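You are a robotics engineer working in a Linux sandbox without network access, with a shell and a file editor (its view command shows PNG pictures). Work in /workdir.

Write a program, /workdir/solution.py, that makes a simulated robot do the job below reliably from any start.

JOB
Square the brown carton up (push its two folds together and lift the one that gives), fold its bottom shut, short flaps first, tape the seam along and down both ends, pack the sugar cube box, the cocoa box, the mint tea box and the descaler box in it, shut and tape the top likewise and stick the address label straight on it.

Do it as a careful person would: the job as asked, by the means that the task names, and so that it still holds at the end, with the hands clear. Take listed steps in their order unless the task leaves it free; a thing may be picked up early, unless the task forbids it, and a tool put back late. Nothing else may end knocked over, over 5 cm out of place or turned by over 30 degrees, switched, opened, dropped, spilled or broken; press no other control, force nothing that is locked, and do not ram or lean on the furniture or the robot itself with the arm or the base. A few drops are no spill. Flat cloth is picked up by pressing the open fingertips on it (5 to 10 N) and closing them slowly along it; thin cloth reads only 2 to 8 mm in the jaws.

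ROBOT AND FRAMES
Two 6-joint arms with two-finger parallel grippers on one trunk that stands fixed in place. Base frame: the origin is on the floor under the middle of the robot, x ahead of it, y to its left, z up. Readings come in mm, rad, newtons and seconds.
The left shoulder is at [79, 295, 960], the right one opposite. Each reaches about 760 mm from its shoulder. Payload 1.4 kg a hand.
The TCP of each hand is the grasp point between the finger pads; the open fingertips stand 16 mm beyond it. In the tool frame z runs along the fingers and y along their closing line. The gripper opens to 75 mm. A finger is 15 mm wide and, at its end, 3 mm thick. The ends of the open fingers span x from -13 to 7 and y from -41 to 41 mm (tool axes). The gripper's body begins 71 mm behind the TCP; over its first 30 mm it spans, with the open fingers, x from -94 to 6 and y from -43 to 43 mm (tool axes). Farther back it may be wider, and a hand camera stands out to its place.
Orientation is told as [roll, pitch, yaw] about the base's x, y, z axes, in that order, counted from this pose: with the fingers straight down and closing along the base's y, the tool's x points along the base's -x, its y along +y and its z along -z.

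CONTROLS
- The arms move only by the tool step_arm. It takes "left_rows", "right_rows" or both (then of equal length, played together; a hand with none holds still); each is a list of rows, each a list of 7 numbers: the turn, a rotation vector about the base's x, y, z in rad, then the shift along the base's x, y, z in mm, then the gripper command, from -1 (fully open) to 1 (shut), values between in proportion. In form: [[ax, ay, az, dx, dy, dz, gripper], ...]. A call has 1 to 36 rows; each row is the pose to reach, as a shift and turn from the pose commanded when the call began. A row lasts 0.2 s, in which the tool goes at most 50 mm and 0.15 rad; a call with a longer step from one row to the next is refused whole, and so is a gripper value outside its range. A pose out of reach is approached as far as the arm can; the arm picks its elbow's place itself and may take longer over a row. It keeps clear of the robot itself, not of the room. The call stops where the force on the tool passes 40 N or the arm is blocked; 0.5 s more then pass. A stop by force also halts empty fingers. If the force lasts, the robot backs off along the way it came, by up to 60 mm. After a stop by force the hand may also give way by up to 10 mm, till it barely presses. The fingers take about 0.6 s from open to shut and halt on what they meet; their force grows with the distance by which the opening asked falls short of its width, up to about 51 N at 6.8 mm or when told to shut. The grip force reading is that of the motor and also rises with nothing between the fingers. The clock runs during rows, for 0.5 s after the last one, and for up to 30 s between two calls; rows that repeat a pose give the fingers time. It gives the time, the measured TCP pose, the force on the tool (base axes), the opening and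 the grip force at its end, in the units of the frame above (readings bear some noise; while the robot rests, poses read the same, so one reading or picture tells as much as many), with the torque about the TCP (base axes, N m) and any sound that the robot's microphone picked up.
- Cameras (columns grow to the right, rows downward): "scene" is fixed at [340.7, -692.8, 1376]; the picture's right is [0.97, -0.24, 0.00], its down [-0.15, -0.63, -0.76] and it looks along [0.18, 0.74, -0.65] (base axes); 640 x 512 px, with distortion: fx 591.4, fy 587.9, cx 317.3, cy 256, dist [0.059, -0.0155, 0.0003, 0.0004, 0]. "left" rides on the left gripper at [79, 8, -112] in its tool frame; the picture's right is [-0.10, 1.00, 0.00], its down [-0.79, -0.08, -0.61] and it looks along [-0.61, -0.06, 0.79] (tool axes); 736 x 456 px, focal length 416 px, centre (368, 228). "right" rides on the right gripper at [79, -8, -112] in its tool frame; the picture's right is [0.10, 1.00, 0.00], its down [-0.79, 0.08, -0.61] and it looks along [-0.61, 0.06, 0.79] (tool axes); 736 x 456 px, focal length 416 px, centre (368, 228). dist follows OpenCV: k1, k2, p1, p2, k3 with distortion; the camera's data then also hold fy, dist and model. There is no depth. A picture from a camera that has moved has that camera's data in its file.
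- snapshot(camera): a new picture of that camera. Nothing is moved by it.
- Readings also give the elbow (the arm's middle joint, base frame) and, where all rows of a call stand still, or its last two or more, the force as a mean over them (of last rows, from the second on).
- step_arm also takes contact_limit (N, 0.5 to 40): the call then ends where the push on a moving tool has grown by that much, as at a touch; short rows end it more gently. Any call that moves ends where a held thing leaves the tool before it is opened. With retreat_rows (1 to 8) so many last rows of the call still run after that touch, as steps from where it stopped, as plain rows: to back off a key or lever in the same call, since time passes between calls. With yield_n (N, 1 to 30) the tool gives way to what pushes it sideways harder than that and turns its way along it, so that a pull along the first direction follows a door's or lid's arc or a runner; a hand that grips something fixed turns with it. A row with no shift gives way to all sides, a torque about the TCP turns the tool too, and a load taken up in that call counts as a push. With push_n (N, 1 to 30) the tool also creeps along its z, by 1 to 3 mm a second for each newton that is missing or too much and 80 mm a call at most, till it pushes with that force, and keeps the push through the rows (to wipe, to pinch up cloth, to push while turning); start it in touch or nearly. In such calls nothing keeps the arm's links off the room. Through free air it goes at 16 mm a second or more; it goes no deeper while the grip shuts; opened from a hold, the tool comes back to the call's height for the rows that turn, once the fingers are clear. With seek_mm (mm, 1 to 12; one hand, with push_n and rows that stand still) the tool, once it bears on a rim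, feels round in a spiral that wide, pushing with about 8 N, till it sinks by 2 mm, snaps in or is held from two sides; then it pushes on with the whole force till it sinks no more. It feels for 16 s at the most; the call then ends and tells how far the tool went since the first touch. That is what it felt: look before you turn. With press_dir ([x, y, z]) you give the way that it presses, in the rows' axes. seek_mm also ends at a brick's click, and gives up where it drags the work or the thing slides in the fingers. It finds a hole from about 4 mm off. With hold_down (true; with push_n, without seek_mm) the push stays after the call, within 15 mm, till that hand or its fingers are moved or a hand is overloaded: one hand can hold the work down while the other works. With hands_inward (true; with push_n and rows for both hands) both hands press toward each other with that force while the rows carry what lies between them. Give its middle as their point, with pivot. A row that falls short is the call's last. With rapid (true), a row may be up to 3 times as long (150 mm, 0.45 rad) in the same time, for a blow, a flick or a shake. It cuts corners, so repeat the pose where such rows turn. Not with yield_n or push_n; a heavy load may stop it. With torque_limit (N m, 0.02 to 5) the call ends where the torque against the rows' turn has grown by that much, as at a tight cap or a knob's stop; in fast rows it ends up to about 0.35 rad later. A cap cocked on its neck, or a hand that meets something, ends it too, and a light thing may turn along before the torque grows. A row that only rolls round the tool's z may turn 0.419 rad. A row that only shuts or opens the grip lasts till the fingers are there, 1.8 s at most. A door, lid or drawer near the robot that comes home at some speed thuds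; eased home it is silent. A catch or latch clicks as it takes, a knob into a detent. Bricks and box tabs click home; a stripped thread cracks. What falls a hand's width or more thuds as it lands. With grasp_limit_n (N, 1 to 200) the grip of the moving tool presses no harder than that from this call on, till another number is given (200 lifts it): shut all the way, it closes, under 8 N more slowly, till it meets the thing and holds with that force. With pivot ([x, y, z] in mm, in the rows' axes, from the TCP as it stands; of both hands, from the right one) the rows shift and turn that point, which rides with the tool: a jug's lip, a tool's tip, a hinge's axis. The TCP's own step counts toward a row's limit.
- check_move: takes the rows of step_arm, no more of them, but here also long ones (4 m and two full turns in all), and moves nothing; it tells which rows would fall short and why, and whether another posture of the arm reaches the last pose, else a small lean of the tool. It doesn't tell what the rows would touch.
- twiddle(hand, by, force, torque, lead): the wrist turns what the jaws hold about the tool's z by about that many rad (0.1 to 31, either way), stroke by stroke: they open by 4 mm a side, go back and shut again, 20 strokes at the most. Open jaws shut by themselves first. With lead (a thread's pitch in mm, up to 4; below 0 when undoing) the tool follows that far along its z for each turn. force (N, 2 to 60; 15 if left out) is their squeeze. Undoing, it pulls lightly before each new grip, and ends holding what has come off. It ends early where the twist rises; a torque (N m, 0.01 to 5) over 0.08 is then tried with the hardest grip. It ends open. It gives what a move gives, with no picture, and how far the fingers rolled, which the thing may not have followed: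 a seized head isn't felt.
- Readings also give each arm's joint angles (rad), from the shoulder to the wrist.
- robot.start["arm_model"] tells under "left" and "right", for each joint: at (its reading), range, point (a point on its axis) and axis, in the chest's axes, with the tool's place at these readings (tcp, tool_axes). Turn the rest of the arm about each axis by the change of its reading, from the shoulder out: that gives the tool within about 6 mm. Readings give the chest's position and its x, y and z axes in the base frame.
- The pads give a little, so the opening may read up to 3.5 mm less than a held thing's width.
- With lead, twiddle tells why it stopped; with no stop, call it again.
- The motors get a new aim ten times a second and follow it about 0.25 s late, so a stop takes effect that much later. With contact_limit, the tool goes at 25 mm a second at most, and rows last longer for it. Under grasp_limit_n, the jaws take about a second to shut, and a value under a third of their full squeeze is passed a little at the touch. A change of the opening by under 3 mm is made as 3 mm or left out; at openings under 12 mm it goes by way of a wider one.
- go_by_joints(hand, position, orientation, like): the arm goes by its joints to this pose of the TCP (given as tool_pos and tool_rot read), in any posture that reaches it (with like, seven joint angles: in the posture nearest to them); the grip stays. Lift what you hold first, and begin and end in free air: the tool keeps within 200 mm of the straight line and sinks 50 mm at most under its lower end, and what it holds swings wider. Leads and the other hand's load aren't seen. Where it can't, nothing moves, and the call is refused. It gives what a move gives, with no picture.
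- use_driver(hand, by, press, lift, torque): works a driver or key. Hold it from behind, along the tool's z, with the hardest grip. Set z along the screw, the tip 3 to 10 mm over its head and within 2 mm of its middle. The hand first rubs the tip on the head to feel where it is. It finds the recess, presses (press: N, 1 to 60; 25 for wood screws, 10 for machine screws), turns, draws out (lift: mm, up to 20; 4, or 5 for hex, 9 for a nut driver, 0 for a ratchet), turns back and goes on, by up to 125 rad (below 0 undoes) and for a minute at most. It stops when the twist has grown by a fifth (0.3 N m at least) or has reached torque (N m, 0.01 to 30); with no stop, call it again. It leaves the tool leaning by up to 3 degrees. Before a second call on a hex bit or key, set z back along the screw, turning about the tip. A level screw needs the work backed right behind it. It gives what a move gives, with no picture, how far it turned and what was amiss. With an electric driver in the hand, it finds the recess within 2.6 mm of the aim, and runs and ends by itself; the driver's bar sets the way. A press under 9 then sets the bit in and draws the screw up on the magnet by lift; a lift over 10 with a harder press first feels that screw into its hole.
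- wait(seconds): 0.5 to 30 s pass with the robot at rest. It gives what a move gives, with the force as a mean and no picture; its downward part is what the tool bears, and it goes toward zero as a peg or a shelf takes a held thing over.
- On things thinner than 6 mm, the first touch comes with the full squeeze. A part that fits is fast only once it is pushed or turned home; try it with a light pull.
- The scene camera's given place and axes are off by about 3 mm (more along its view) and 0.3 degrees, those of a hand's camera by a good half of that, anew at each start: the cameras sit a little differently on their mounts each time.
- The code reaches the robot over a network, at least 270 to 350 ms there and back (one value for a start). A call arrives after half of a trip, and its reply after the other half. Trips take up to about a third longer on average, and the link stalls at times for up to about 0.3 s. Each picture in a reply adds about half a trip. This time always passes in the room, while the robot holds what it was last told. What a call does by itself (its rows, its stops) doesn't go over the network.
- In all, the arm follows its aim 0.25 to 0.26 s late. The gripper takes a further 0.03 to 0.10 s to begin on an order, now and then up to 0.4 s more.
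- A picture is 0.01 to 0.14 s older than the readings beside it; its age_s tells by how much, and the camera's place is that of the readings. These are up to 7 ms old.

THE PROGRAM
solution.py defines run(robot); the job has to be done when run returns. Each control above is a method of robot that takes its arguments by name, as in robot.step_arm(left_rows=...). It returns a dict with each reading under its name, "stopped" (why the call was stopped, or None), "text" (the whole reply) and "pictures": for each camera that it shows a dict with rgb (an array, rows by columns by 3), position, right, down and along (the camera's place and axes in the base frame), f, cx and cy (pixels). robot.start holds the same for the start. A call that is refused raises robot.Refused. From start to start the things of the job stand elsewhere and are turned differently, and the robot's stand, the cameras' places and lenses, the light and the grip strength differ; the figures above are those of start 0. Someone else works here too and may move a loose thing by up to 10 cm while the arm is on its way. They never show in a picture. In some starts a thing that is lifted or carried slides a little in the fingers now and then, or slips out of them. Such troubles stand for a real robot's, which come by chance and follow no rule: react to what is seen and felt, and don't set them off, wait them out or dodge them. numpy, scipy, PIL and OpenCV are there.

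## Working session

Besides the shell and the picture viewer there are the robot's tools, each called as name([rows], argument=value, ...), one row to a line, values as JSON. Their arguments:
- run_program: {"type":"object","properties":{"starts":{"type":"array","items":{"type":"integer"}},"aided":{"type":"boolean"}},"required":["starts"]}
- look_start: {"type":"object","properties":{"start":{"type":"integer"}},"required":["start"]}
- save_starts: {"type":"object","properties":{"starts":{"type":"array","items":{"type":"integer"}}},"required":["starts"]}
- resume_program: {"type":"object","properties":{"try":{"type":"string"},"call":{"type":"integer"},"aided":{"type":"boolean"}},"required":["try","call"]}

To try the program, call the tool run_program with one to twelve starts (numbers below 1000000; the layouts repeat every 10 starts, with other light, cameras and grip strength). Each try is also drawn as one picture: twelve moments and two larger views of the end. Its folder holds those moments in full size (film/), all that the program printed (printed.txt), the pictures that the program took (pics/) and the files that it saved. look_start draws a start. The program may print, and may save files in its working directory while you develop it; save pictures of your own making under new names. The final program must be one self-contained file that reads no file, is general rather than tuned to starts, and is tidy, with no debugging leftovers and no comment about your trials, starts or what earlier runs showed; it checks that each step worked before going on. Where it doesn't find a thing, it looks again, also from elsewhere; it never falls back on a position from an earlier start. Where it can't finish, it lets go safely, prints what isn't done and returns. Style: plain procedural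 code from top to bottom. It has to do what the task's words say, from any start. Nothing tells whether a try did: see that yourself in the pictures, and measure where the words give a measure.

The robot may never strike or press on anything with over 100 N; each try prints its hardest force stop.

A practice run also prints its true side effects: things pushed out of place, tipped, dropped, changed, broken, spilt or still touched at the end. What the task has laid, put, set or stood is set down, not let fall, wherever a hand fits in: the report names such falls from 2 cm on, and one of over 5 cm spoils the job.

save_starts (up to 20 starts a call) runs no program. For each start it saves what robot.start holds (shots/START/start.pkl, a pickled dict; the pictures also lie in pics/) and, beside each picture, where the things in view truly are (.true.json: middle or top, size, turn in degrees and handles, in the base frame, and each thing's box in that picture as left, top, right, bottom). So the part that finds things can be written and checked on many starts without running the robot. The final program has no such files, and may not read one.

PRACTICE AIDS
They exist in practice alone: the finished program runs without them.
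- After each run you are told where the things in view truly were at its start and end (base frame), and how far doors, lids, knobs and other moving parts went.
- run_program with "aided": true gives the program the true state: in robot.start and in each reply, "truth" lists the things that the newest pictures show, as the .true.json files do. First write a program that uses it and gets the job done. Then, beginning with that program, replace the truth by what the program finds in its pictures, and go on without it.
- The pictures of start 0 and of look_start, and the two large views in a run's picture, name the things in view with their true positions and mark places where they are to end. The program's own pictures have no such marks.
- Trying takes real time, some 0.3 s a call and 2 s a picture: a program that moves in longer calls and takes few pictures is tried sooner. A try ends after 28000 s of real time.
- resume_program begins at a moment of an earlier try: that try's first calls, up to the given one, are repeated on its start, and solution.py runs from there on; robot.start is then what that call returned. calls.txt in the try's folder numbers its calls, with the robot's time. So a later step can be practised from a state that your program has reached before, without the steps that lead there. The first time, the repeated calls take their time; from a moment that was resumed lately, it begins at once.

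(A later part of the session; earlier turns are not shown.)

```bash
cd /workdir; cat core.py
```

```text
"""Make up the brown carton, pack the four boxes in it, tape it shut and label it.

Lengths are in mm, angles in rad and forces in N. Poses are 4 x 4 matrices in the base frame.
"""
from functools import lru_cache
from itertools import product
from types import SimpleNamespace
import cv2
import numpy as np
from scipy.optimize import least_squares
from scipy.sparse.csgraph import dijkstra
from scipy.spatial import ConvexHull
from scipy.spatial.distance import cdist
from scipy.spatial.transform import Rotation

# All that the program knows of the robot and of the things on the table.
G=SimpleNamespace()
class Trouble(Exception):
    """A step has not gone as it should."""
def require(condition,complaint):
    if not condition: raise Trouble(complaint)

#### Geometry
PI=np.pi
EX,EY,EZ=np.eye(3)
TABLE=750.
CORNERS=np.array(list(product((0.,1.),repeat=3)))
rad=np.radians
norm=np.linalg.norm
def rot(v): return cv2.Rodrigues(np.asarray(v,float))[0]
def rotvec(R): return Rotation.from_matrix(R).as_rotvec()
def Rx(a):
    c,s=np.cos(a),np.sin(a); return np.array([[1,0,0],[0,c,-s],[0,s,c]])
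def Ry(a):
    c,s=np.cos(a),np.sin(a); return np.array([[c,0,s],[0,1,0],[-s,0,c]])
def Rz(a):
    c,s=np.cos(a),np.sin(a); return np.array([[c,-s,0],[s,c,0],[0,0,1]])
def unit(v): return np.asarray(v,float)/norm(v)
def azimuth(v): return np.arctan2(v[1],v[0])
def pose(place,R=np.eye(3)):
    M=np.eye(4); M[:3,:3]=R; M[:3,3]=place; return M
def inv(M): return pose(-M[:3,:3].T@M[:3,3],M[:3,:3].T)
def ap(M,points):
    """Apply a pose to points."""
    return np.asarray(points,float)@M[:3,:3].T+M[:3,3]
def shift(M,d): return pose(M[:3,3]+d,M[:3,:3])
def nudge(x):
    """Small pose change from a shift and a turn, the turn in mm on a lever of 200 mm."""
    return pose(x[:3],rot(np.asarray(x[3:6])/200))
def slid(M,dx,dy,turn=0.,about=(0,0,0)):
    """M slid on the table and turned about the upright through one of its own points."""
    p=ap(M,about); return pose(p+[dx,dy,0],Rz(turn))@pose(-p)@M
def blend(A,B,t): return pose(A[:3,3]+(B[:3,3]-A[:3,3])*t,rot(rotvec(B[:3,:3]@A[:3,:3].T)*t)@A[:3,:3])
def apart(A,B):
    """Distance and angle between two poses."""
    return norm(B[:3,3]-A[:3,3]),norm(rotvec(B[:3,:3]@A[:3,:3].T))
def alike(A,B,distance,angle): return all(np.less(apart(A,B),(distance,angle)))
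def slab(corner,a,b,c): return corner+CORNERS@np.array([a,b,c])
def block(low,high): return low+CORNERS*np.subtract(high,low)
def cloud(slabs,step=12.):
    """Points that fill these slabs."""
    points=[]
    for s in slabs:
        sides=s[[4,2,1]]-s[0]
        grid=np.meshgrid(*[np.linspace(0,1,int(norm(v)/step)+2) if norm(v)>5 else [0.5] for v in sides])
        points.append(s[0]+np.reshape(grid,(3,-1)).T@sides)
    return np.concatenate(points)
def slab_gap(points,slabs):
    """Least distance from the points to the slabs; below zero inside one."""
    gaps=[]
    for s in slabs:
        sides=s[[4,2,1]]-s[0]; size=norm(sides,axis=1); d=abs((points-s.mean(0))@sides.T/size)-size/2
        gaps.append((norm(np.maximum(d,0),axis=1)+np.minimum(d.max(1),0)).min())
    return min(gaps)

#### The arms
SIDE={'left':1.,'right':-1.}
OTHER={'left':'right','right':'left'}
DOWN=np.diag([-1.,1,-1])
LIMITS=np.array([[-2.583,3.019],[-1.536,2.059],[0.45,3.054],[-1.536,1.536],[0.035,3.107],[-2.059,2.059]])
# Joint stiffness in N m per rad, and how far friction holds each joint behind its aim.
STIFFNESS=np.array([80,80,80,10,10,10.])
FRICTION=np.array([4,11,9,10,9,7])/1000
# A joint that is held farther than this from its aim counts as blocked.
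GREATEST_FLEX=np.array([0.2,0.2,0.2,0.21,0.39,0.39])
# The upper front corners of the two blocks that make up the robot's trunk.
TRUNK=np.array([[157,330,863],[103,330,950.]])
# The middle of the fingertips, and their edge on the camera's side, in the tool frame.
TIP=np.array([-3,0,16.])
NAIL=np.array([7,0,16.])
def shoulder(h): return np.array([60,300*SIDE[h],960.])
def chain(h,q):
    """Nominal tool pose, and the places of the joints and of the wrist motor."""
    s=-SIDE[h]; R=Rz(s*q[0]); joints=[shoulder(h)+R@[20,0,0]]
    for angle,link in zip(q[1:4],([0,0,264],[-60,0,245],[0,0,74])):
        R=R@Ry(angle); joints.append(joints[-1]+R@link)
    joints.append(joints[-1]-R[:,0]*52); R=R@Rx(s*(q[4]-PI/2))@Rz(s*q[5])
    return pose(joints[3]+R@[44,0,166.3],R),joints
def forward(h,q): return chain(h,q)[0]
def inverse(h,M):
    """Nominal joint angles for a tool pose, or None."""
    s=-SIDE[h]; wrist=ap(M,[-44,0,-166.3])-shoulder(h); swing=azimuth(wrist); R=Rz(-swing)@M[:3,:3]
    pitch=(np.arctan2(R[0,2],R[2,2])+0.5)%(2*PI)-0.5; lean=-np.arcsin(np.clip(R[1,2],-1,1))
    roll=azimuth(((Ry(pitch)@Rx(lean)).T@R)[:,0])
    r=np.hypot(wrist[0],wrist[1])-20-74*np.sin(pitch); z=wrist[2]-74*np.cos(pitch); forearm=np.hypot(245,60)
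    c=(r*r+z*z-264**2-forearm**2)/(2*264*forearm)
    if abs(c)>1: return None
    bend=np.arccos(c); upper=np.arctan2(r,z)-np.arctan2(forearm*np.sin(bend),264+forearm*c); elbow=bend+np.arctan2(60,245)
    return np.array([s*swing,upper,elbow,pitch-upper-elbow,PI/2+s*lean,s*roll])
def posed(h,q,errors=None):
    """True tool pose at these joint readings."""
    e=G.errors[h] if errors is None else errors
    return pose(shoulder(h))@nudge(e[6:12])@pose(-shoulder(h))@forward(h,q+e[:6]/200)
def angles(h,M):
    """Joint readings at which the tool truly has this pose, or None."""
    e=G.errors[h]; q=inverse(h,pose(shoulder(h))@inv(nudge(e[6:12]))@pose(-shoulder(h))@M)
    return None if q is None else q-e[:6]/200
def room(h,*poses):
    """How far the joints stay from their limits, and the wrist and its camera from the trunk, in these poses; below zero out of reach."""
    least=9.
    for M in poses:
        q=angles(h,M)
        if q is None: return -1.
        centres=abs(ap(M,[[80,0,-114],[-44,0,-166]])); trunk=norm(np.maximum(centres-TRUNK[:,None],0),axis=2)-[28,41]
        least=min(least,(q-LIMITS[:,0]).min(),(LIMITS[:,1]-q).min(),trunk.min()/100)
    return least
def toward(h,M,d):
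    """M shifted by d, or by as much of that as the arm can reach."""
    return next((shift(M,d*t) for t in np.linspace(1,0.1,10) if room(h,shift(M,d*t))>0.03),M)
def jacobian(h,q,point):
    """Metres that a point of the tool goes for each rad of each joint."""
    moved=np.array([ap(forward(h,q+d),point) for d in np.eye(6)*1e-5])
    return (moved-ap(forward(h,q),point)).T*100
def flex(h,M,force,point):
    """How far each joint's aim must lie ahead for the tool to push with this force, and the share that this is of what is allowed."""
    offsets=jacobian(h,angles(h,M),point).T@force/STIFFNESS
    return offsets,(abs(offsets)/GREATEST_FLEX).max()
def press(h,M,force,point=TIP):
    """The aim that makes the soft arm push with this force, or as hard as it may, while its tool is held at M."""
    q=angles(h,M)
    if q is None or not np.any(force): return M
    offsets,strain=flex(h,M,force,point); return posed(h,q+offsets/max(1,strain))
def facing(heading,tilt,roll=0.):
    """Tool axes with the fingers tilted from straight down toward a heading."""
    return Rz(heading)@Ry(-tilt)@Rz(roll)@DOWN
def tip(place,R,point=TIP):
    """Tool pose that puts a point of the tool at a place."""
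    return pose(place-R@point,R)
def touch(place,normal,R):
    """Tool pose whose shut fingertips just reach a surface."""
    m=abs(R.T@normal); return tip(place+normal*(m[0]*10+m[1]*3.3),R)
def reading(h): return pose(G.last[h+'_tool_pos'],Rotation.from_euler('xyz',G.last[h+'_tool_rot']).as_matrix()@DOWN)
def joints(h): return np.delete(G.last[h+'_joint angles'],2)
def here(h): return posed(h,joints(h))
def width(h): return G.last[h+'_gripper_width']

#### Moving
def forget_aim(h):
    """Take the arm's present pose for its aim."""
    G.sent[h]=reading(h); G.q[h]=joints(h); G.aim[h]=here(h); G.lag[h]=np.zeros(6); G.trim[h]=np.zeros(6)
def command(h,M):
    """The pose to send so that the tool truly gets to M, against joint friction and its load."""
    q=angles(h,M); require(q is not None,f'a pose is out of reach of the {h} arm')
    G.lag[h]=np.clip(G.lag[h]+4*(q-G.q[h]),-FRICTION,FRICTION); G.q[h]=q
    weight,centre=G.weight[h]; sag=jacobian(h,q,centre)[2]*weight/STIFFNESS if weight else 0
    return forward(h,np.clip(q+G.lag[h]+G.trim[h]+sag,LIMITS[:,0]+0.01,LIMITS[:,1]-0.01))
def steps(A,B,stride,turn): return max(1,int(np.ceil(max(np.divide(apart(A,B),(stride,turn))))))
def play(paths,openings={},**options):
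    """Send the hands through these poses, one a row, with these openings."""
    rows={h:[] for h in paths}; sent=dict(G.sent); count=len(next(iter(paths.values())))
    widths={h:np.broadcast_to(openings.get(h,G.opening[h]),count) for h in paths}
    for i in range(count):
        new={h:command(h,path[i]) for h,path in paths.items()}; n=max(steps(sent[h],new[h],48,0.145) for h in paths)
        for h in paths:
            rows[h]+=[(blend(sent[h],new[h],(j+1)/n),widths[h][i]) for j in range(n)]; G.aim[h]=paths[h][i]
        sent.update(new)
    for i in range(0,len(next(iter(rows.values()))),36):
        call={}
        for h in paths:
            A=G.sent[h]; part=rows[h][i:i+36]; G.sent[h],G.opening[h]=part[-1]
            call[h+'_rows']=[np.r_[rotvec(M[:3,:3]@A[:3,:3].T),M[:3,3]-A[:3,3],1-w/37.5].round(5).tolist() for M,w in part]
        G.last=G.robot.step_arm(**call,**options); G.heard+=G.last['text'].partition('heard:')[2].partition('\n')[0]
        if G.last['stopped'] or 'out of reach' in G.last['text']:
            for h in paths: forget_aim(h); G.adrift.add(h)
            raise Trouble(f"a move was cut short ({G.last['stopped'] or 'out of reach'})")
def listen():
    """The sounds that have been heard since this was last asked."""
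    sounds,G.heard=G.heard,''; return sounds
def anchor(h):
    """Make the arm's aim known again after a move that was cut short."""
    M=forward(h,G.q[h]); turn=Rotation.from_matrix(M[:3,:3]@DOWN).as_euler('xyz'); G.adrift.discard(h)
    try: G.last=G.robot.go_by_joints(hand=h,position=M[:3,3].tolist(),orientation=turn.tolist())
    except G.robot.Refused: return
    G.sent[h]=M; G.lag[h]=np.zeros(6); G.trim[h]=np.zeros(6)
def move(stride,turn=None,hold=0,openings={},**goals):
    """Go straight through a pose or a list of poses for each hand, by at most stride and turn a row."""
    goals={h:[G.aim[h]]+(way if isinstance(way,list) else [way]) for h,way in goals.items()}
    paths={h:[] for h in goals}; turn=turn or min(0.13,stride*0.005)
    for k in range(1,len(next(iter(goals.values())))):
        n=max(steps(way[k-1],way[k],stride,turn) for way in goals.values())
        for h,way in goals.items(): paths[h]+=[blend(way[k-1],way[k],(i+1)/n) for i in range(n)]
    play({h:path+path[-1:]*hold for h,path in paths.items()},openings)
def miss(h,point=TIP):
    """From where a point of the tool should be to where it is."""
    return ap(here(h),point)-ap(G.aim[h],point)
def settle(*hands,within=1.5,point=TIP):
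    """In free air, take out what the hands are off their aims."""
    for _ in range(3):
        off=[h for h in hands if norm(miss(h,point))>within or apart(here(h),G.aim[h])[1]>within*0.012]
        if not off: return
        for h in off:
            error=G.q[h]-joints(h); lag=np.where(abs(error)>0.003,np.sign(error)*FRICTION,G.lag[h]); onward=lag*G.lag[h]>0
            G.trim[h]=np.clip(G.trim[h]+np.where(onward,error,error/2),-0.06,0.06); G.lag[h]=np.where(onward,G.lag[h],lag*0.6)
        play({h:[G.aim[h]]*2 for h in off})
def grip(h,opening,**options): play({h:[G.aim[h]]*5},{h:opening},**options)
def wait(seconds): G.last=G.robot.wait(seconds=seconds)

#### Keeping clear
FINGER=np.array([(7,0,16),(-13,0,16),(7,3.5,16),(-13,3.5,16),(7,0,-71),(7,23,-62),(7,23,-71),(7,6,-8),(-62,0,-48),(-62,0,-71),(-62,23,-62),(-62,23,-71)],float)
HAND_BALLS=np.array([(-3,0,0,12),(-22,0,-42,36),(-44,0,-85,62),(-44,0,-150,38),(-44,0,-205,42),(80,0,-114,28),(30,0,-158,14)],float)
def hand_parts(w):
    """Convex pieces of a hand that is open by w: fingers, their slides, body, motor, camera, bracket and wrist."""
    parts=[FINGER*[1,s,1]+[0,s*w/2,0] for s in(1,-1)]
    for s in(1,-1): parts+=[block((-96,s*w/2,-72),(-36,s*(w/2+24),-50)),block((-36,s*(w/2+23),-80),(8,s*(w/2-39),-62))]
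    parts+=[block((-94,-43,-101),(6,43,-71)),block((-76,-32,-240),(-12,32,-100)),block((62,-24,-132),(98,24,-96))]
    return parts+[slab(np.array([-12,-6,-198]),(82,0,65),(0,12,0),(0,0,16)),block((-84,-45,-290),(-4,45,-200))]
@lru_cache(None)
def hand_planes(w): return [np.unique(ConvexHull(part).equations.round(4),axis=0) for part in hand_parts(w)]
def hand_gaps(M,w,points):
    """How far each point is from a hand, up to 99."""
    local=ap(inv(M),points); gaps=np.full(len(points),99.); near=np.flatnonzero((abs(local-[0,0,-135])<[150,110,205]).all(1))
    for planes in hand_planes(round(w)): gaps[near]=np.minimum(gaps[near],(local[near]@planes[:,:3].T+planes[:,3]).max(1))
    return gaps
def hand_height(M,w):
    """Height over the table of a hand's lowest part, the fingers aside."""
    return ap(M,np.concatenate(hand_parts(w)[2:]))[:,2].min()-TABLE
def carried(h,M): return np.c_[ap(M,G.load[h][:,:3]),G.load[h][:,3]]
def links(h,q):
    """Balls (centre, radius) round the links of an arm."""
    at=chain(h,q)[1]; centres=[a+(b-a)*t for a,b,n in zip(at,at[1:],(5,5,1,1)) for t in np.arange(1,n+1)/n]
    return np.c_[centres,(40,40,40,40,56,40,40,40,40,40,42,36)]
def arm_balls(h,q,w):
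    M=posed(h,q); hand=np.c_[ap(M,HAND_BALLS[:,:3]),HAND_BALLS[:,3]]; hand[:2,3]+=w/2
    return np.r_[hand,links(h,q),carried(h,M)]
def obstacles():
    """Points of all that the arms must keep clear of, and where each thing's points begin."""
    groups=[cloud(solids(name),15) for name in G.things]+[cloud([block((x-29,-y,z-100),(x-25,y,z-25)) for x,y,z in TRUNK],25)]
    if G.carton: groups.append(cloud(panels(G.carton)))
    return np.concatenate(groups),np.cumsum([0]+[len(g) for g in groups[:-1]])
def clearances(h,q,w,things):
    """Distances of an arm and its load from each thing, from the table and from the other arm."""
    points,first=things; M=posed(h,q); load=carried(h,M); balls=np.r_[links(h,q),load]
    gaps=np.minimum((cdist(points,balls[:,:3])-balls[:,3]).min(1),hand_gaps(M,w,points))
    height=(load[:,2]-load[:,3]-TABLE+5).min(initial=hand_height(M,w))
    own=arm_balls(h,q,w); other=arm_balls(OTHER[h],G.q[OTHER[h]],width(OTHER[h]))
    return np.r_[np.minimum.reduceat(gaps,first),height,(cdist(own[:,:3],other[:,:3])-own[:,3:]-other[:,3]).min()]
def route(h,goal,w):
    """Joint angles to pass through on the way to a pose, by a lazy search over lifted and backed-off postures."""
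    things=obstacles(); ends=[G.q[h],angles(h,goal)]; given=[clearances(h,q,w,things) for q in ends]
    def lack(q):
        """By how much a posture comes too near to something; near the ends of the way, their own gaps must do."""
        need=np.minimum(28,np.min([gaps+50*abs(q-end).max() for gaps,end in zip(given,ends)],0))-3
        return (need-clearances(h,q,w,things)).max()
    def toll(a,b):
        worst=0.
        for q in np.linspace(a,b,int(abs(a-b).max()/0.04)+2)[1:]:
            worst=max(worst,lack(q))
            if worst>25: break
        return (worst/7)**2
    if toll(*ends)<0.05: return np.array(ends)
    random=np.random.default_rng(0); stops=[]
    for M in(G.aim[h],goal):
        inward=unit((shoulder(h)-M[:3,3])*[1,1,0])
        for back,up,near in((40,0,0),(90,0,0),(0,50,0),(0,110,0),(0,180,0),(50,60,0),(80,130,0),(0,80,60),(0,160,80)):
            stops.append(shift(M,-M[:3,2]*back+EZ*up+inward*near))
    for _ in range(70):
        place=random.uniform([250,-80,930],[520,420,1130])*[1,SIDE[h],1]
        stops.append(pose(place,facing(*random.uniform([-1.2,0,-1.2],[0.4,1.2,1.2])*[SIDE[h],1,1])))
    nodes=np.array(ends+[q for q in(angles(h,M) for M in stops if room(h,M)>0.06) if lack(q)<3])
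    cost=cdist(nodes,nodes,'chebyshev')+0.05; known=np.zeros(cost.shape,bool)
    while True:
        onward=dijkstra(cost+1e3*~known*(known.sum()>240),indices=1,return_predecessors=True)[1]; way=[0]
        while way[-1]!=1: way.append(onward[way[-1]])
        new=[edge for edge in zip(way,way[1:]) if not known[edge]]
        if not new: break
        i,j=new[-1 if 1 in new[-1] else 0]; known[i,j]=known[j,i]=True; cost[i,j]=cost[j,i]=cost[i,j]+toll(nodes[i],nodes[j])
    log('  route',h,len(way)-2,known.sum()//2,'lack %.0f'%(7*max(toll(nodes[i],nodes[j]) for i,j in zip(way,way[1:]))**.5),worst_lack(h,nodes[way],w,things,given,ends))
    return nodes[way]
def travel(openings={},**goals):
    """Take each hand in turn to its pose, round all that is in the way."""
    for h,M in goals.items():
        require(room(h,M)>0,f'a pose is out of reach of the {h} arm')
        if h in G.adrift: anchor(h)
        opening=openings.get(h,G.opening[h]); way=route(h,M,max(width(h),opening)); path=[]
        for a,b in zip(way,way[1:]):
            leg=[posed(h,a),posed(h,b)]
            while max(steps(A,B,42,0.13) for A,B in zip(leg,leg[1:]))>1:
                leg=[posed(h,q) for q in np.linspace(a,b,len(leg)+1+len(leg)//6)]
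            path+=leg[1:]+leg[-1:]
        half=len(path)//2; path+=path[-1:]*max(0,4-half)
        play({h:path},{h:[G.opening[h]]*half+[opening]*(len(path)-half)})
def park(*hands): travel(**{h:posed(h,G.park[h]) for h in hands or SIDE if abs(G.q[h]-G.park[h]).max()>0.01})
```

```bash
cd /workdir; cat sight.py
```

```text
#### The things
CARD=3.2
# The angle of a flap that is held down level.
SHUT=PI/2
BOXES={'sugar cube box':('blue',(88,52,36)),'cocoa box':('red',(90,50,40)),'mint tea box':('green',(75,54,40)),'descaler box':('yellow',(80,46,30))}
# The gun's frame has its origin in the roller, x from the handle to the roller and z along the roller.
HUB=np.array([-105.5,59,0])
GUN_BALLS=np.array([(0,0,0,30),(-50,15,0,38),(-105,59,0,62),(-180,32,0,22),(-230,32,0,22),(-280,32,0,22)],float)
GUN_SOLIDS=[block((-295,20,-15),(-160,45,15)),block((-60,-14,-29),(14,45,29)),*[ap(pose(HUB,Rz(a)),block((-51,-21,-29),(51,21,29))) for a in np.arange(4)*PI/4]]
GUN_RED=[block((-295,22,-13),(-165,43,13)),HUB+[(36*np.cos(a),36*np.sin(a),26) for a in np.arange(20)*PI/10]]
# The leaflet's frame lies in the middle of its front edge, the label's in its middle.
LEAFLET=slab(np.array([0,-210,0]),(134,0,265),(0,420,0),(2,0,-1))
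LABEL=block((-57,-38,-0.2),(57,38,0.2))
FEEDER=block((-35,-61,-75),(86,61,0))
def appearance(name):
    """A thing's colour, the parts that show it, and the height of its frame."""
    if name in BOXES:
        size=G.sizes[name]; return BOXES[name][0],[block(-size/2,size/2)],TABLE+size[2]/2
    return {'tape gun':('red',GUN_RED,779),'label':('white',[LABEL],825),'leaflet':('white',[LEAFLET],TABLE)}[name]
def solids(name):
    """Slabs that hold a thing, where it stands."""
    if name=='tape gun': parts=GUN_SOLIDS
    elif name=='beyond the boxes': parts=[block((250,0,0),(700,60,95))]
    elif name=='label': parts=[FEEDER,LABEL]
    elif name=='feeder': parts=[FEEDER]
    else: parts=appearance(name)[1]
    return ap(G.things[name],parts)
def carton(frame,skew,flaps):
    """A state of the carton.

    The frame lies in the middle of the front wall's outside, with x along that wall, y from bottom to top and z inward.
    The skew is the angle between front and side wall. The flaps are front, right, back and left, first at the bottom.
    """
    return SimpleNamespace(frame=frame,skew=skew,flaps=np.array(flaps,float))
def centre(c): return np.array([75*np.cos(c.skew),0,CARD+75*np.sin(c.skew)])
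def panels(c):
    """The four walls and eight flaps as slabs."""
    side=np.array([np.cos(c.skew),0,np.sin(c.skew)])*150; folds=np.array([[-105,0,CARD],[105,0,CARD]]); folds=np.r_[folds,folds[::-1]+side]
    slabs=np.zeros((12,8,3))
    for i,(a,b) in enumerate(zip(folds,np.roll(folds,-1,0))):
        along=unit(b-a); out=np.array([along[2],0,-along[0]]); half=47. if i%2 else 50.5
        slabs[i]=slab(a-EY*half,b-a,EY*2*half,out*CARD)
        for k,end in((i,-EY),(i+4,EY)):
            cos,sin=np.cos(c.flaps[k]),np.sin(c.flaps[k]); face=out*cos+end*sin
            slabs[4+k]=slab(a+along*3+end*half+(out-face)*CARD/2,b-a-6*along,(end*cos-out*sin)*76.3,face*CARD)
    return ap(c.frame,slabs)
def middle(c=None):
    """Upright frame in the carton's middle, with y along its long walls toward the robot's left."""
    c=c or G.carton; y=unit(c.frame[:3,0]*[1,1,0]); y*=np.sign(y[1])
    return pose(ap(c.frame,centre(c)),np.c_[np.cross(y,EZ),y,EZ])
def placed(M,c=None):
    """The carton as it would be with its middle at M."""
    c=c or G.carton; return carton(M@inv(middle(c))@c.frame,c.skew,c.flaps)
def lying(c): return abs(c.frame[2,1])<0.5
def upper_flaps(c):
    """Numbers of the flaps at the upper end of the standing carton: the near and far long one, the left and right short one."""
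    first=0 if c.frame[2,1]<0 else 4; at=ap(inv(middle(c)),panels(carton(c.frame,c.skew,np.zeros(8))).mean(1))[4+first:8+first]
    return first+np.array([at[:,0].argmin(),at[:,0].argmax(),at[:,1].argmax(),at[:,1].argmin()])
def folded(flaps,angle,c=None):
    """The carton as it would be with these flaps at this angle."""
    c=carton(**vars(c or G.carton)); c.flaps[flaps]=angle; return c
def flat(frame): return carton(frame,rad(2.2),np.zeros(8))

#### Pictures
# Shares of red, green and blue once a camera is balanced so that the card reads CARD_COLOUR.
CARD_COLOUR=np.array([1.25,1.03,0.77])
HUES={'white':(.325,.333,.342),'card':(.41,.338,.252),'tape':(.5,.335,.165),'red':(.55,.23,.22),'yellow':(.46,.39,.15),'green':(.23,.46,.31),'blue':(.17,.29,.54),'teal':(.15,.41,.44)}
# For each colour, the mix of the channels in which its edges stand out.
CONTRAST={'white':(0,0,.4),'card':(1,0,-1),'red':(1,-1,0),'yellow':(.5,.5,-1),'green':(-.5,1,-.5),'blue':(-.5,-.5,1)}
def mount(h):
    """Nominal pose of a hand's camera in its tool frame."""
    along=unit([-0.61,-0.06*SIDE[h],0.79]); down=unit(np.cross(along,[-0.1*SIDE[h],1,0]))
    return pose([79,8*SIDE[h],-112],np.c_[np.cross(down,along),down,along])
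def camera_pose(p,errors=None):
    e=G.errors[p['name']] if errors is None else errors
    return p['given']@nudge(e) if p['name']=='scene' else posed(p['name'],p['joints'],e)@p['given']@nudge(e[12:])
def project(p,points):
    Q=ap(inv(p['pose']),points); z=np.maximum(Q[...,2],5); x=Q[...,0]/z; y=Q[...,1]/z
    k1,k2,p1,p2,k3=p.get('dist',np.zeros(5)); r=np.minimum(x*x+y*y,1.5); g=1+r*(k1+r*(k2+r*k3))
    x,y=x*g+2*p1*x*y+p2*(r+2*x*x),y*g+p1*(r+2*y*y)+2*p2*x*y
    return np.stack([x*p['f']+p['cx'],y*p.get('fy',p['f'])+p['cy']],-1)-0.5
def depth(p,points): return ap(inv(p['pose']),points)[...,2]
def lookup(image,pixels):
    """The image's values at these pixels; zero beyond its border."""
    u=np.rint(pixels).astype(int); size=np.array(image.shape[1::-1]); v=np.clip(u,0,size-1)
    return image[v[...,1],v[...,0]]*(u==v).all(-1)
def paint(p,parts,balls=()):
    """Where convex parts and balls show in a picture."""
    mask=np.zeros(p['rgb'].shape[:2],'u1')
    for part in parts:
        if depth(p,part).min()>15: cv2.fillConvexPoly(mask,cv2.convexHull(np.clip(project(p,part),-5e3,5e3).astype('i4')),1)
    for ball in balls:
        z=depth(p,ball[:3])
        if z>ball[3]: cv2.circle(mask,project(p,ball[:3]).astype(int).tolist(),int(1.15*ball[3]*p['f']/z),1,-1)
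    return mask
def arm_shadow(p,h,q):
    """What an arm and its load hide in a picture."""
    M=posed(h,q); parts=hand_parts(width(h)); balls=carried(h,M)
    if p['name']==h: parts=parts[:7]
    else: balls=np.r_[balls,links(h,q),[np.r_[shoulder(h),55]]]
    return paint(p,[ap(M,part) for part in parts],balls)
def snap(name):
    """A new picture, with its camera's true pose and the pixels that the arms leave open."""
    p=G.robot.snapshot(camera=name)['pictures'][name]; p['name']=name; p['given']=pose(p['position'],np.c_[p['right'],p['down'],p['along']])
    if name in SIDE: p['given']=inv(reading(name))@p['given']; p['joints']=joints(name)
    p['pose']=camera_pose(p); grow=9 if name=='scene' else 21
    p['open']=cv2.dilate(sum(arm_shadow(p,h,joints(h)) for h in SIDE),np.ones((grow,grow),'u1'))==0
    keep_picture(p)
    return p
def balanced(p,blur): return cv2.GaussianBlur(p['rgb'].astype('f4'),(0,0),blur)*G.gains[p['name']].astype('f4')
def coloured(p,colour):
    """Where a picture has this colour."""
    image=balanced(p,1.)+0.03; shares=image/image.sum(2,keepdims=True)
    nearest=cdist(shares.reshape(-1,3),list(HUES.values())).argmin(1).reshape(shares.shape[:2]); names=list(HUES)
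    if colour=='white': return (nearest==0)&(image.min(2)>1.25)
    return np.isin(nearest,[names.index(n) for n in(('card','tape') if colour=='card' else(colour,))])
def share(p,colour,parts):
    """How much of what a picture shows of these parts has this colour."""
    inside=(paint(p,parts)>0)&p['open']; return coloured(p,colour)[inside].sum()/(inside.sum()+1)
def outline(p,parts,step):
    """Points along the outline of convex parts: the corners that each lies between, how far along, and its outward normal."""
    corners=np.concatenate(parts); pixels=project(p,corners); first=np.cumsum([0]+[len(part) for part in parts])
    hulls=[a+cv2.convexHull(pixels[a:b].astype('f4'),returnPoints=False)[:,0] for a,b in zip(first,first[1:])]
    i=np.concatenate(hulls); j=np.concatenate([np.roll(hull,-1) for hull in hulls]); run=pixels[j]-pixels[i]
    normals=np.c_[run[:,1],-run[:,0]]/np.maximum(norm(run,axis=1,keepdims=True),1e-9)
    counts=np.rint(norm(corners[j]-corners[i],axis=1)/step).astype(int); edge=np.repeat(np.arange(len(i)),counts)
    t=np.concatenate([(np.arange(n)+0.5)/max(n,1) for n in counts])[:,None]; points=corners[i[edge]]*(1-t)+corners[j[edge]]*t
    keep=depth(p,points)>40; starts=np.cumsum([0]+[len(hull) for hull in hulls[:-1]])
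    for out in(1.5,3,6):
        beyond=(project(p,points)+normals[edge]*out)@normals.T-(normals*pixels[i]).sum(1)
        keep&=np.maximum.reduceat(beyond,starts,axis=1).min(1)>0
    return i[edge][keep],j[edge][keep],t[keep],normals[edge][keep]
def between(parts,i,j,t):
    corners=np.concatenate(parts); return corners[i]*(1-t)+corners[j]*t
def search(pictures,colour,shape,span,step,turns):
    """The slide (dx, dy, turn) at which shape(dx, dy, turn) best frames the colour."""
    maps=[(p,coloured(p,colour)*p['open'],p['open']) for p in pictures]; best=np.zeros(3)
    for span,step,turns in((span,step,turns),(step*1.5,step/2,np.linspace(-1,1,5)*np.ptp(turns)/len(turns))):
        grid=np.array([(x,y,0) for x,y in product(np.arange(-span,span+1,step),repeat=2)]); found=[]
        for turn in best[2]+turns:
            parts=shape(best[0],best[1],turn); score=np.zeros(len(grid))
            for p,mask,seen in maps:
                i,j,t,normals=outline(p,parts,8); some=slice(None,None,1+len(i)//70); points=between(parts,i,j,t)[some]
                if not len(points): continue
                out=normals[some]@p['pose'][:3,:2].T*step*0.8
                inner,outer=(project(p,grid[:,None]+points+side*out) for side in(-1,1))
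                both=lookup(seen,inner)&lookup(seen,outer)
                score+=(both*(lookup(mask,inner)*1.2-0.2-lookup(mask,outer))).mean(1)
            found.append((score.max(),*(best[:2]+grid[score.argmax(),:2]),turn))
        best=np.array(max(found)[1:])
    return best
def edges(contrast,pixels,normals,radius):
    """Along each normal, the place where the contrast falls most steeply, and whether it is an edge."""
    offsets=np.arange(-radius-1,radius+1.1,0.5); at=(pixels[:,None]+normals[:,None]*offsets[:,None]).astype('f4')
    profile=cv2.remap(contrast,at[...,0],at[...,1],cv2.INTER_LINEAR,borderMode=cv2.BORDER_REPLICATE)
    fall=profile[:,:-4]-profile[:,4:]; offsets=offsets[2:-2]
    k=np.clip((fall*(1-0.3*abs(offsets)/radius)).argmax(1),1,len(offsets)-2); a,b,c=(fall[np.arange(len(k)),k+d] for d in(-1,0,1))
    offset=offsets[k]+0.25*np.clip((a-c)/np.minimum(a-2*b+c,-1e-6),-2,2)
    return pixels+normals*offset[:,None],b>0.07
def refine(pictures,colour,shape,start,spread,radii):
    """Fit shape(*x) to the edges in the pictures, x being within about spread of start; the radii of the search are in mm.

    Returns x, the share of the outline that is in view, the share of that which meets an edge, and how well x is known.
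    """
    contrasts=[balanced(p,0.7)@np.float32(CONTRAST[colour]) for p in pictures]; x=np.array(start,float)
    def misfit(x,matches):
        parts=shape(*x); off=np.concatenate([((project(p,between(parts,*where))-edge)*normals).sum(1)/slack for p,where,edge,normals,slack in matches])
        return np.r_[np.sign(off)*np.sqrt(np.log1p(off**2)),(x-start)/spread]
    for radius in radii:
        parts=shape(*x); matches=[]; whole=seen=0; step=np.clip(np.ptp(np.concatenate(parts),axis=0).max()/30,3,7)
        for p,contrast in zip(pictures,contrasts):
            i,j,t,normals=outline(p,parts,step); points=between(parts,i,j,t); pixels=project(p,points); whole+=len(i)
            shown=lookup(p['open'],pixels+normals*3)&lookup(p['open'],pixels-normals*3); seen+=shown.sum()
            if not shown.any(): continue
            reach=max(2.5,radius*p['f']/np.median(depth(p,points)))
            edge,real=edges(contrast,pixels,normals,reach); ok=shown&real&lookup(p['open'],edge)
            matches.append((p,(i[ok],j[ok],t[ok]),edge[ok],normals[ok],reach/4))
        if sum(len(m[2]) for m in matches)<12: return SimpleNamespace(x=x,seen=seen/max(whole,1),agree=0.,known=np.diag(1/np.square(spread)))
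        fit=least_squares(misfit,x,x_scale=spread,max_nfev=12,args=(matches,)); x=fit.x
    return SimpleNamespace(x=x,seen=seen/whole,agree=(abs(fit.fun[:-len(x)])<1.33).sum()/seen,known=fit.jac.T@fit.jac)
def doubt(fit):
    """Standard error of a fitted slide, in mm on a lever of 100 mm."""
    return norm(np.sqrt(np.diag(np.linalg.inv(fit.known))[:3])*[1,1,100])
def behind_things(p,place,spared='carton'):
    """The picture with those pixels shut that things nearer than a place may hide."""
    parts=[part for name in G.things if name!=spared for part in solids(name)]+list(panels(G.carton) if spared!='carton' else [])
    nearer=[part for part in parts if norm(part.mean(0)-p['pose'][:3,3])<norm(place-p['pose'][:3,3])]
    return dict(p,open=p['open']&(cv2.dilate(paint(p,nearer),np.ones((5,5),'u1'))==0))
def locate(name,pictures,guess,span,turn):
    """A thing's pose within span and turn of a guess, or None."""
    colour,parts,height=appearance(name); guess=shift(guess,EZ*(height-guess[2,3])); pivot=np.concatenate(parts).mean(0)
    def shape(*x): return [ap(slid(guess,*x,pivot),part) for part in parts]
    size=np.ptp(np.concatenate(parts),axis=0).max(); step=20 if name=='leaflet' else 9
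    start=search(pictures,colour,shape,span,step,np.linspace(-turn,turn,3+int(turn*size/step/1.5)))
    pictures=[behind_things(p,ap(slid(guess,*start,pivot),pivot),name) for p in pictures]
    fit=refine(pictures,colour,shape,start,[30,30,0.4],(step*1.2,step/2,3,2))
    fill=max(share(p,colour,shape(*fit.x)) for p in pictures)
    log('  locate',name,[p['name'] for p in pictures],fit.x,'seen %.2f agree %.2f fill %.2f doubt %.1f'%(fit.seen,fit.agree,fill,doubt(fit)))
    if fit.agree>(0.6 if name in BOXES else 0.45) and fill>0.45 and fit.seen>0.3 and doubt(fit)<4: return slid(guess,*fit.x,pivot)
    return None
def hidden(p,points,slabs):
    """Which points lie behind one of the slabs in a picture."""
    behind=np.zeros(points.shape[:-1],bool)
    for s in slabs:
        axes=np.linalg.inv(s[[4,2,1]]-s[0]); eye=(p['pose'][:3,3]-s[0])@axes; ray=(points-s[0])@axes-eye+1e-9; a,b=-eye/ray,(1-eye)/ray
        behind|=np.minimum(a,b).max(-1)<np.minimum(np.maximum(a,b).min(-1),0.997)
    return behind
def rims(slabs):
    """Points along the three free edges of each of these flaps."""
    corners=(slabs[:,[0,2,6,4]]+slabs[:,[1,3,7,5]])/2; t=np.linspace(0.1,0.9,16)[:,None]
    return corners[:,:3,None]*(1-t)+corners[:,1:,None]*t
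def flap_support(p,c,flap,turns):
    """For each of these angles of a flap, the length of its rim that a picture bears out less the length that it belies."""
    points=rims(np.array([panels(folded(flap,turn,c))[4+flap] for turn in turns])); pixels=project(p,points); others=np.delete(panels(c),4+flap,0)
    run=pixels[:,:,-1:]-pixels[:,:,:1]; length=norm(run,axis=3); normals=run[...,::-1]*[1,-1]/length[...,None]
    at=pixels[...,None,:]+normals[...,None,:]*np.array([-2,0,2.])[:,None]; card=lookup(coloured(p,'card'),at).any(-1); at=at.reshape(-1,3,2).astype('f4')
    profile=cv2.remap(np.log(balanced(p,0.8).sum(2)+0.6),at[...,0],at[...,1],cv2.INTER_LINEAR); a,b,d=profile.T.reshape(3,*card.shape)
    edge=np.minimum(np.maximum(abs(a-d),1.5*(np.minimum(a,d)-b))/0.2,1)*card
    near=cv2.polylines(np.zeros(p['open'].shape,'u1'),project(p,rims(others[4:])[:,:,[0,-1]]).reshape(-1,2,2).clip(-5e3,5e3).astype('i4'),False,1,7)
    shown=lookup(p['open']&(near==0),pixels)&~hidden(p,points,others)
    return (shown*(edge-0.3)*length).mean(2).sum(1)*depth(p,c.frame[:3,3])/p['f']
def fit_carton(pictures,c,span):
    """Fit a state of the carton to the pictures: its place, its skew and, where it stands, its upper flaps."""
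    loose=[] if lying(c) else [flap for flap in upper_flaps(c) if c.flaps[flap]!=SHUT]; place=ap(c.frame,centre(c))
    def state(dx,dy,turn,skew=0.,*bends):
        new=carton(slid(c.frame,dx,dy,turn,centre(c)),max(c.skew+skew,0.03),c.flaps); new.flaps[loose[:len(bends)]]+=bends
        return new
    def shape(*x): return panels(state(*x))
    def cover(x):
        """Card within the outline less all else within it, in square mm."""
        parts=shape(*x); return sum((paint(p,parts)*weight).sum() for p,weight in zip(pictures,weights))/len(pictures)
    pictures=[behind_things(p,place) for p in pictures]
    for p in pictures:
        if p['name']=='scene': p['open']&=~G.drawings
    weights=[(coloured(p,'card')*2.-1)*p['open']*(depth(p,middle()[:3,3])/p['f'])**2 for p in pictures]
    x=max(np.zeros(4),np.r_[search(pictures,'card',shape,span,14,np.linspace(-0.7,0.7,15)),0],key=cover); spread=[30,30,0.3,0.1]
    if lying(c): x[3]=max(np.arange(-0.4,0.41,0.1),key=lambda skew: cover([*x[:3],skew])-700*abs(skew))
    x=np.r_[refine(pictures,'card',shape,x,spread,(14,7)).x,np.zeros(len(loose))]
    for k,flap in enumerate(loose):
        bends=np.arange(-0.12,0.13,0.03) if c.flaps[flap]==G.carton.flaps[flap] else np.arange(-1.6,2.3,0.03)-c.flaps[flap]
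        support=sum(flap_support(p,state(*x),flap,c.flaps[flap]+bends) for p in pictures)
        x[4+k]=bends[np.argmax(support-np.minimum(100*abs(bends),20+20*abs(bends)))]
        DEV.sup[k]=support
    fit=refine(pictures,'card',shape,x,spread+[0.03]*len(loose),(7,4,2.5))
    fit.carton=state(*fit.x); fit.cover=cover(fit.x); fit.good=fit.agree>0.6 and fit.seen>0.35 and doubt(fit)<3
    log('  carton',[p['name'] for p in pictures],fit.x[:2],np.degrees(fit.x[2:]),'seen %.2f agree %.2f doubt %.1f cover %.0f'%(fit.seen,fit.agree,doubt(fit),fit.cover))
    return fit

#### Looking
# Where things are first looked for, how far round that, and by how much they may be turned.
USUAL={'leaflet':((710,-80),160,0.45),'tape gun':((630,-440),170,0.6),'label':((630,220),170,0.7),**{name:((440,240),240,PI/2) for name in sorted(BOXES,reverse=True)}}
def looking(h,target,heading,elevation,distance,row=110,roll=0.):
    """Tool pose whose camera has the target in this row, above the fingers."""
    along=Rz(heading)@Ry(elevation)@EX; right=Rz(heading)@EY
    R=np.c_[right,np.cross(along,right),along]@Rz(roll)@Rx(np.arctan2(row-228,416))
    return pose(target-along*distance,R)@inv(mount(h))
def overlook(h,target,distance,aside=0.,elevation=1.15):
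    """A picture of the target from a free pose of a hand, or None where there is none."""
    things=obstacles(); heading=azimuth(target-shoulder(h))+aside
    ways=product(np.arange(-1.2,1.21,0.3),np.arange(-0.45,0.31,0.15),(1,1.2,0.85,1.45))
    for turn,rise,scale in sorted(ways,key=lambda way: abs(way[0])*0.4+abs(way[1])+abs(way[2]-1)):
        M=looking(h,target,heading+turn,elevation+rise,distance*scale)
        if room(h,M)>0.1 and M[0,3]>180 and M[2,3]>TABLE+120 and clearances(h,angles(h,M),75,things).min()>25:
            travel(**{h:M},openings={h:75}); return snap(h)
    return None
def glances(h,target,distance):
    """Pictures of the surroundings of a place, each from elsewhere."""
    for offset,aside,scale in(((0,0),0,1),((0,0),0.7,1.3),((80,0),-0.7,1.3),((-80,80),0,1.3),((-80,-80),0,1.3),((80,80),0,1.3)):
        p=overlook(h,target+np.r_[offset,0],distance*scale,aside)
        if p is not None: yield p
def find(name,scene=None):
    """Find a thing in a picture of the scene, or else with a hand's camera."""
    place,span,turn=USUAL[name]; guess=G.things.get(name,pose([*place,TABLE])); h='right' if name in('tape gun','leaflet') else 'left'
    target=ap(guess,np.concatenate(appearance(name)[1]).mean(0)); M=locate(name,[scene or snap('scene')],guess,span,turn)
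    if M is None:
        for p in glances(h,target,350):
            M=locate(name,[p],guess,span,turn)
            if M is not None: break
    require(M is not None,f'the {name} is not to be seen'); G.things[name]=M; compare(name)
def spot(name,h):
    """Take a thing's place anew from a hand close over it. It must still be about where it was."""
    M=locate(name,[snap(h)],G.things[name],20,0.2); G.sought=name
    require(M is not None and alike(M,G.things[name],25,0.25),f'the {name} is not where it was'); G.things[name]=M; compare(name)
def inspect(name,h,point,distance):
    """Take a thing's place anew from a hand's camera that looks at a point of it."""
    for _ in range(3):
        before=G.things[name]; p=overlook(h,ap(before,point),distance); require(p is not None,f'the {name} is out of reach')
        M=locate(name,[p],before,60,0.45)
        if M is None: park(h); find(name); continue
        G.things[name]=M; compare(name)
        if norm(ap(M,point)-ap(before,point))<40: return
    raise Trouble(f'the {name} is not to be seen from near')
def see_carton(*states,span=130,retreat=True):
    """Find the carton, which is in one of these states. Where it is hidden and the arms may retreat, look again and from elsewhere."""
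    def judge(pictures):
        fit=max((fit_carton(pictures,c,span) for c in states),key=lambda fit: fit.cover+2e4*fit.agree)
        if fit.good: G.carton=fit.carton; compare('carton')
        return fit.good
    if judge([snap('scene')]) or not retreat: return
    park(); scene=snap('scene')
    if judge([scene]): return
    for h in SIDE:
        for p in glances(h,ap(states[0].frame,centre(states[0])),450):
            if judge([scene,p]): return
        park(h)
    raise Trouble('the carton is not to be seen')
def confirm_carton():
    """With the hands about to touch it, check that the carton has not been moved meanwhile."""
    fit=fit_carton([snap('scene')],G.carton,130); same=alike(middle(fit.carton),middle(),8,0.07); compare('carton',fit.carton)
    require(same or not fit.good and fit.seen<0.5,'the carton is not where it was')
def choose_parking(p):
    """For each arm, the posture out of the way that hides least of the table from the scene camera."""
    table=paint(p,[block((280,-430,TABLE),(660,330,TABLE+150))])
    postures=[np.r_[swing,bends,PI/2,0] for swing in(-0.9,-1.4,-0.4) for bends in((0,1.7,1.2),(-0.5,2.1,1.2))]
    for h in SIDE: G.park[h]=min(postures,key=lambda q: (arm_shadow(p,h,q)&table).sum()+400*abs(q[0]+0.9))
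def survey():
    """Find the flat carton and all the other things."""
    park(); p=snap('scene'); G.drawings=np.zeros_like(p['open']); G.things.clear()
    see_carton(G.carton or flat(pose([470,-30,TABLE],Rz(-PI/2))),span=200); G.carton=flat(G.carton.frame); balance(p,G.carton)
    for name in USUAL: find(name,p)
    G.homes=dict(G.things); G.table_front=np.concatenate([panels(G.carton),*map(solids,BOXES)])[...,0].min()
    G.things['beyond the boxes']=pose([0,max(G.things[name][1,3] for name in BOXES)+120,TABLE])
    drawn=coloured(p,'card')&(paint(p,solids('leaflet'))>0)
    G.drawings=cv2.dilate(drawn.astype('u1'),np.ones((5,5),'u1'))>0
def balance(p,c):
    """Set a camera's colours by the card."""
    G.gains[p['name']]=CARD_COLOUR/np.median(p['rgb'][(paint(p,panels(c))>0)&p['open']],0)

#### Calibration
# Expected size of an arm's errors: six joint offsets, then shift and turn of its base and of its camera.
ARM_SPREAD=np.array([2.5,6,6,8,6,8,10,5,4,1.5,3,1.5,2,2,3,0.8,0.8,0.8])
SCENE_SPREAD=np.array([3,3,6,1,1,1])
def aloft(h,q):
    """Whether a hand is well above all that stands on the table, and over the middle of it."""
    points=ap(forward(h,q),np.concatenate(hand_parts(75)))
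    return points[:,2].min()>TABLE+100 and 170<points[:,0].min() and points[:,0].max()<630 and (points[:,1]*SIDE[h]).min()>-280
def calibration_views(h,p,count):
    """Postures from which a hand's camera sees the flat carton, chosen to tell most about the arm's errors."""
    random=np.random.default_rng(1); parts=panels(G.carton); options=[]
    for _ in range(4000):
        target=ap(G.carton.frame,[*random.uniform([0,-70],[150,70]),0])
        turn,*way=random.uniform([-1.7,0.7,230,70,-0.9],[1.7,1.7,430,150,0.9])
        M=looking(h,target,azimuth(target-shoulder(h))+turn,*way)
        if room(h,M)<0.12 or not aloft(h,angles(h,M)): continue
        q=angles(h,M); view=dict(p,pose=M@mount(h)); i,j,t,normals=outline(view,parts,20); points=between(parts,i,j,t); pixels=project(view,points)
        shown=lookup(p['open'],pixels)
        def moved(camera): return ((project(dict(p,pose=camera),points)-pixels)*normals).sum(1)[shown]
        own=np.array([moved(view['pose']@nudge(d)) for d in np.eye(6)])
        if shown.mean()<0.4 or np.linalg.eigvalsh(own@own.T)[0]<0.04: continue
        effect=np.array([moved(posed(h,q,G.errors[h]+d)@mount(h)@nudge(d[12:])) for d in np.diag(ARM_SPREAD)/10])
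        options.append((q,effect@effect.T*3))
        if len(options)==80: break
    known=np.eye(18); chosen=[]
    for _ in range(min(count,len(options))):
        q,gain=options.pop(np.argmax([np.linalg.slogdet(known+gain)[1] for _,gain in options])); known=known+gain; chosen.append(q)
    return chosen
def resect(p,radii):
    """A camera's pose in the flat carton's frame from one picture, with the weights that it deserves; or None."""
    given=inv(G.carton.frame)@p['pose']; parts=panels(flat(np.eye(4)))
    fit=refine([p],'card',lambda *x: ap(p['pose']@inv(given@nudge(x)),parts),np.zeros(6),[40]*6,radii)
    if fit.agree<0.7: return None
    noise=np.linalg.inv(fit.known)*(2.5/4)**-2+np.diag([.5,.5,.5,1,1,1])*(0.02 if p['name']=='scene' else 0.3)
    return p,given@nudge(fit.x),np.linalg.cholesky(np.linalg.inv(noise)).T*0.6
def adjust(sightings):
    """Fit the errors of both arms and of the scene camera, and the carton's place, to all the sightings."""
    def misfit(x):
        errors=dict(zip(('left','right','scene'),np.split(x[:42],[18,36]))); back=inv(slid(G.carton.frame,*x[42:44],x[44]/200)); terms=[]
        for p,seen,weights in sightings:
            E=inv(seen)@back@camera_pose(p,errors[p['name']]); terms.append(weights@np.r_[E[:3,3],rotvec(E[:3,:3])*200])
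        return np.concatenate(terms+[x/np.r_[ARM_SPREAD,ARM_SPREAD,SCENE_SPREAD,30,30,30]])
    fit=least_squares(misfit,np.r_[G.errors['left'],G.errors['right'],G.errors['scene'],0,0,0],loss='cauchy' if len(sightings)>6 else 'soft_l1',f_scale=2.5,max_nfev=15); x=fit.x
    G.errors=dict(zip(('left','right','scene'),np.split(x[:42],[18,36]))); G.carton=flat(slid(G.carton.frame,*x[42:44],x[44]/200))
    for h in SIDE: G.aim[h]=posed(h,G.q[h])
    log('  adjust',len(sightings),'rms %.2f'%np.sqrt(np.mean(fit.fun**2)))
def calibrate():
    """Learn where the arms and cameras truly are by looking at the flat carton from many postures."""
    G.errors={'left':np.zeros(18),'right':np.zeros(18),'scene':np.zeros(6)}; park(); first=snap('scene')
    darkest=first['rgb'].min(2); G.gains['scene']=2.25/np.median(first['rgb'][darkest>np.percentile(darkest,93)],0)
    G.carton=G.carton or flat(pose([470,-30,TABLE],Rz(-PI/2))); see_carton(G.carton,span=200); G.carton=flat(G.carton.frame); balance(first,G.carton)
    sightings=[s for s in[resect(behind_things(first,G.carton.frame[:3,3]),(6,4,2.5))] if s]
    for h in('right','left'):
        views=calibration_views(h,snap(h),12); before=len(sightings); log('  views',len(views))
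        while views:
            q=views.pop(np.argmin([abs(q-G.q[h]).max() for q in views]))
            if not all(aloft(h,between) for between in np.linspace(G.q[h],q,10)): travel(**{h:posed(h,np.array([0.3,0.2,1.5,1.2,PI/2,0]))})
            travel(**{h:posed(h,q)}); p=snap(h)
            if len(sightings)==before: balance(p,G.carton)
            sighting=resect(p,(40,24,12,6,3,2))
            if sighting:
                sightings.append(sighting); balance(p,G.carton)
                if len(sightings)-before<4: adjust(sightings)
        park(h); require(len(sightings)-before>=6,f'the {h} camera did not find the carton often enough'); adjust(sightings)
    fit=fit_carton([snap('scene')],G.carton,130); log('  errors',G.errors)
    require(not fit.good or alike(fit.carton.frame,G.carton.frame,8,0.04),'the carton has been moved')
```

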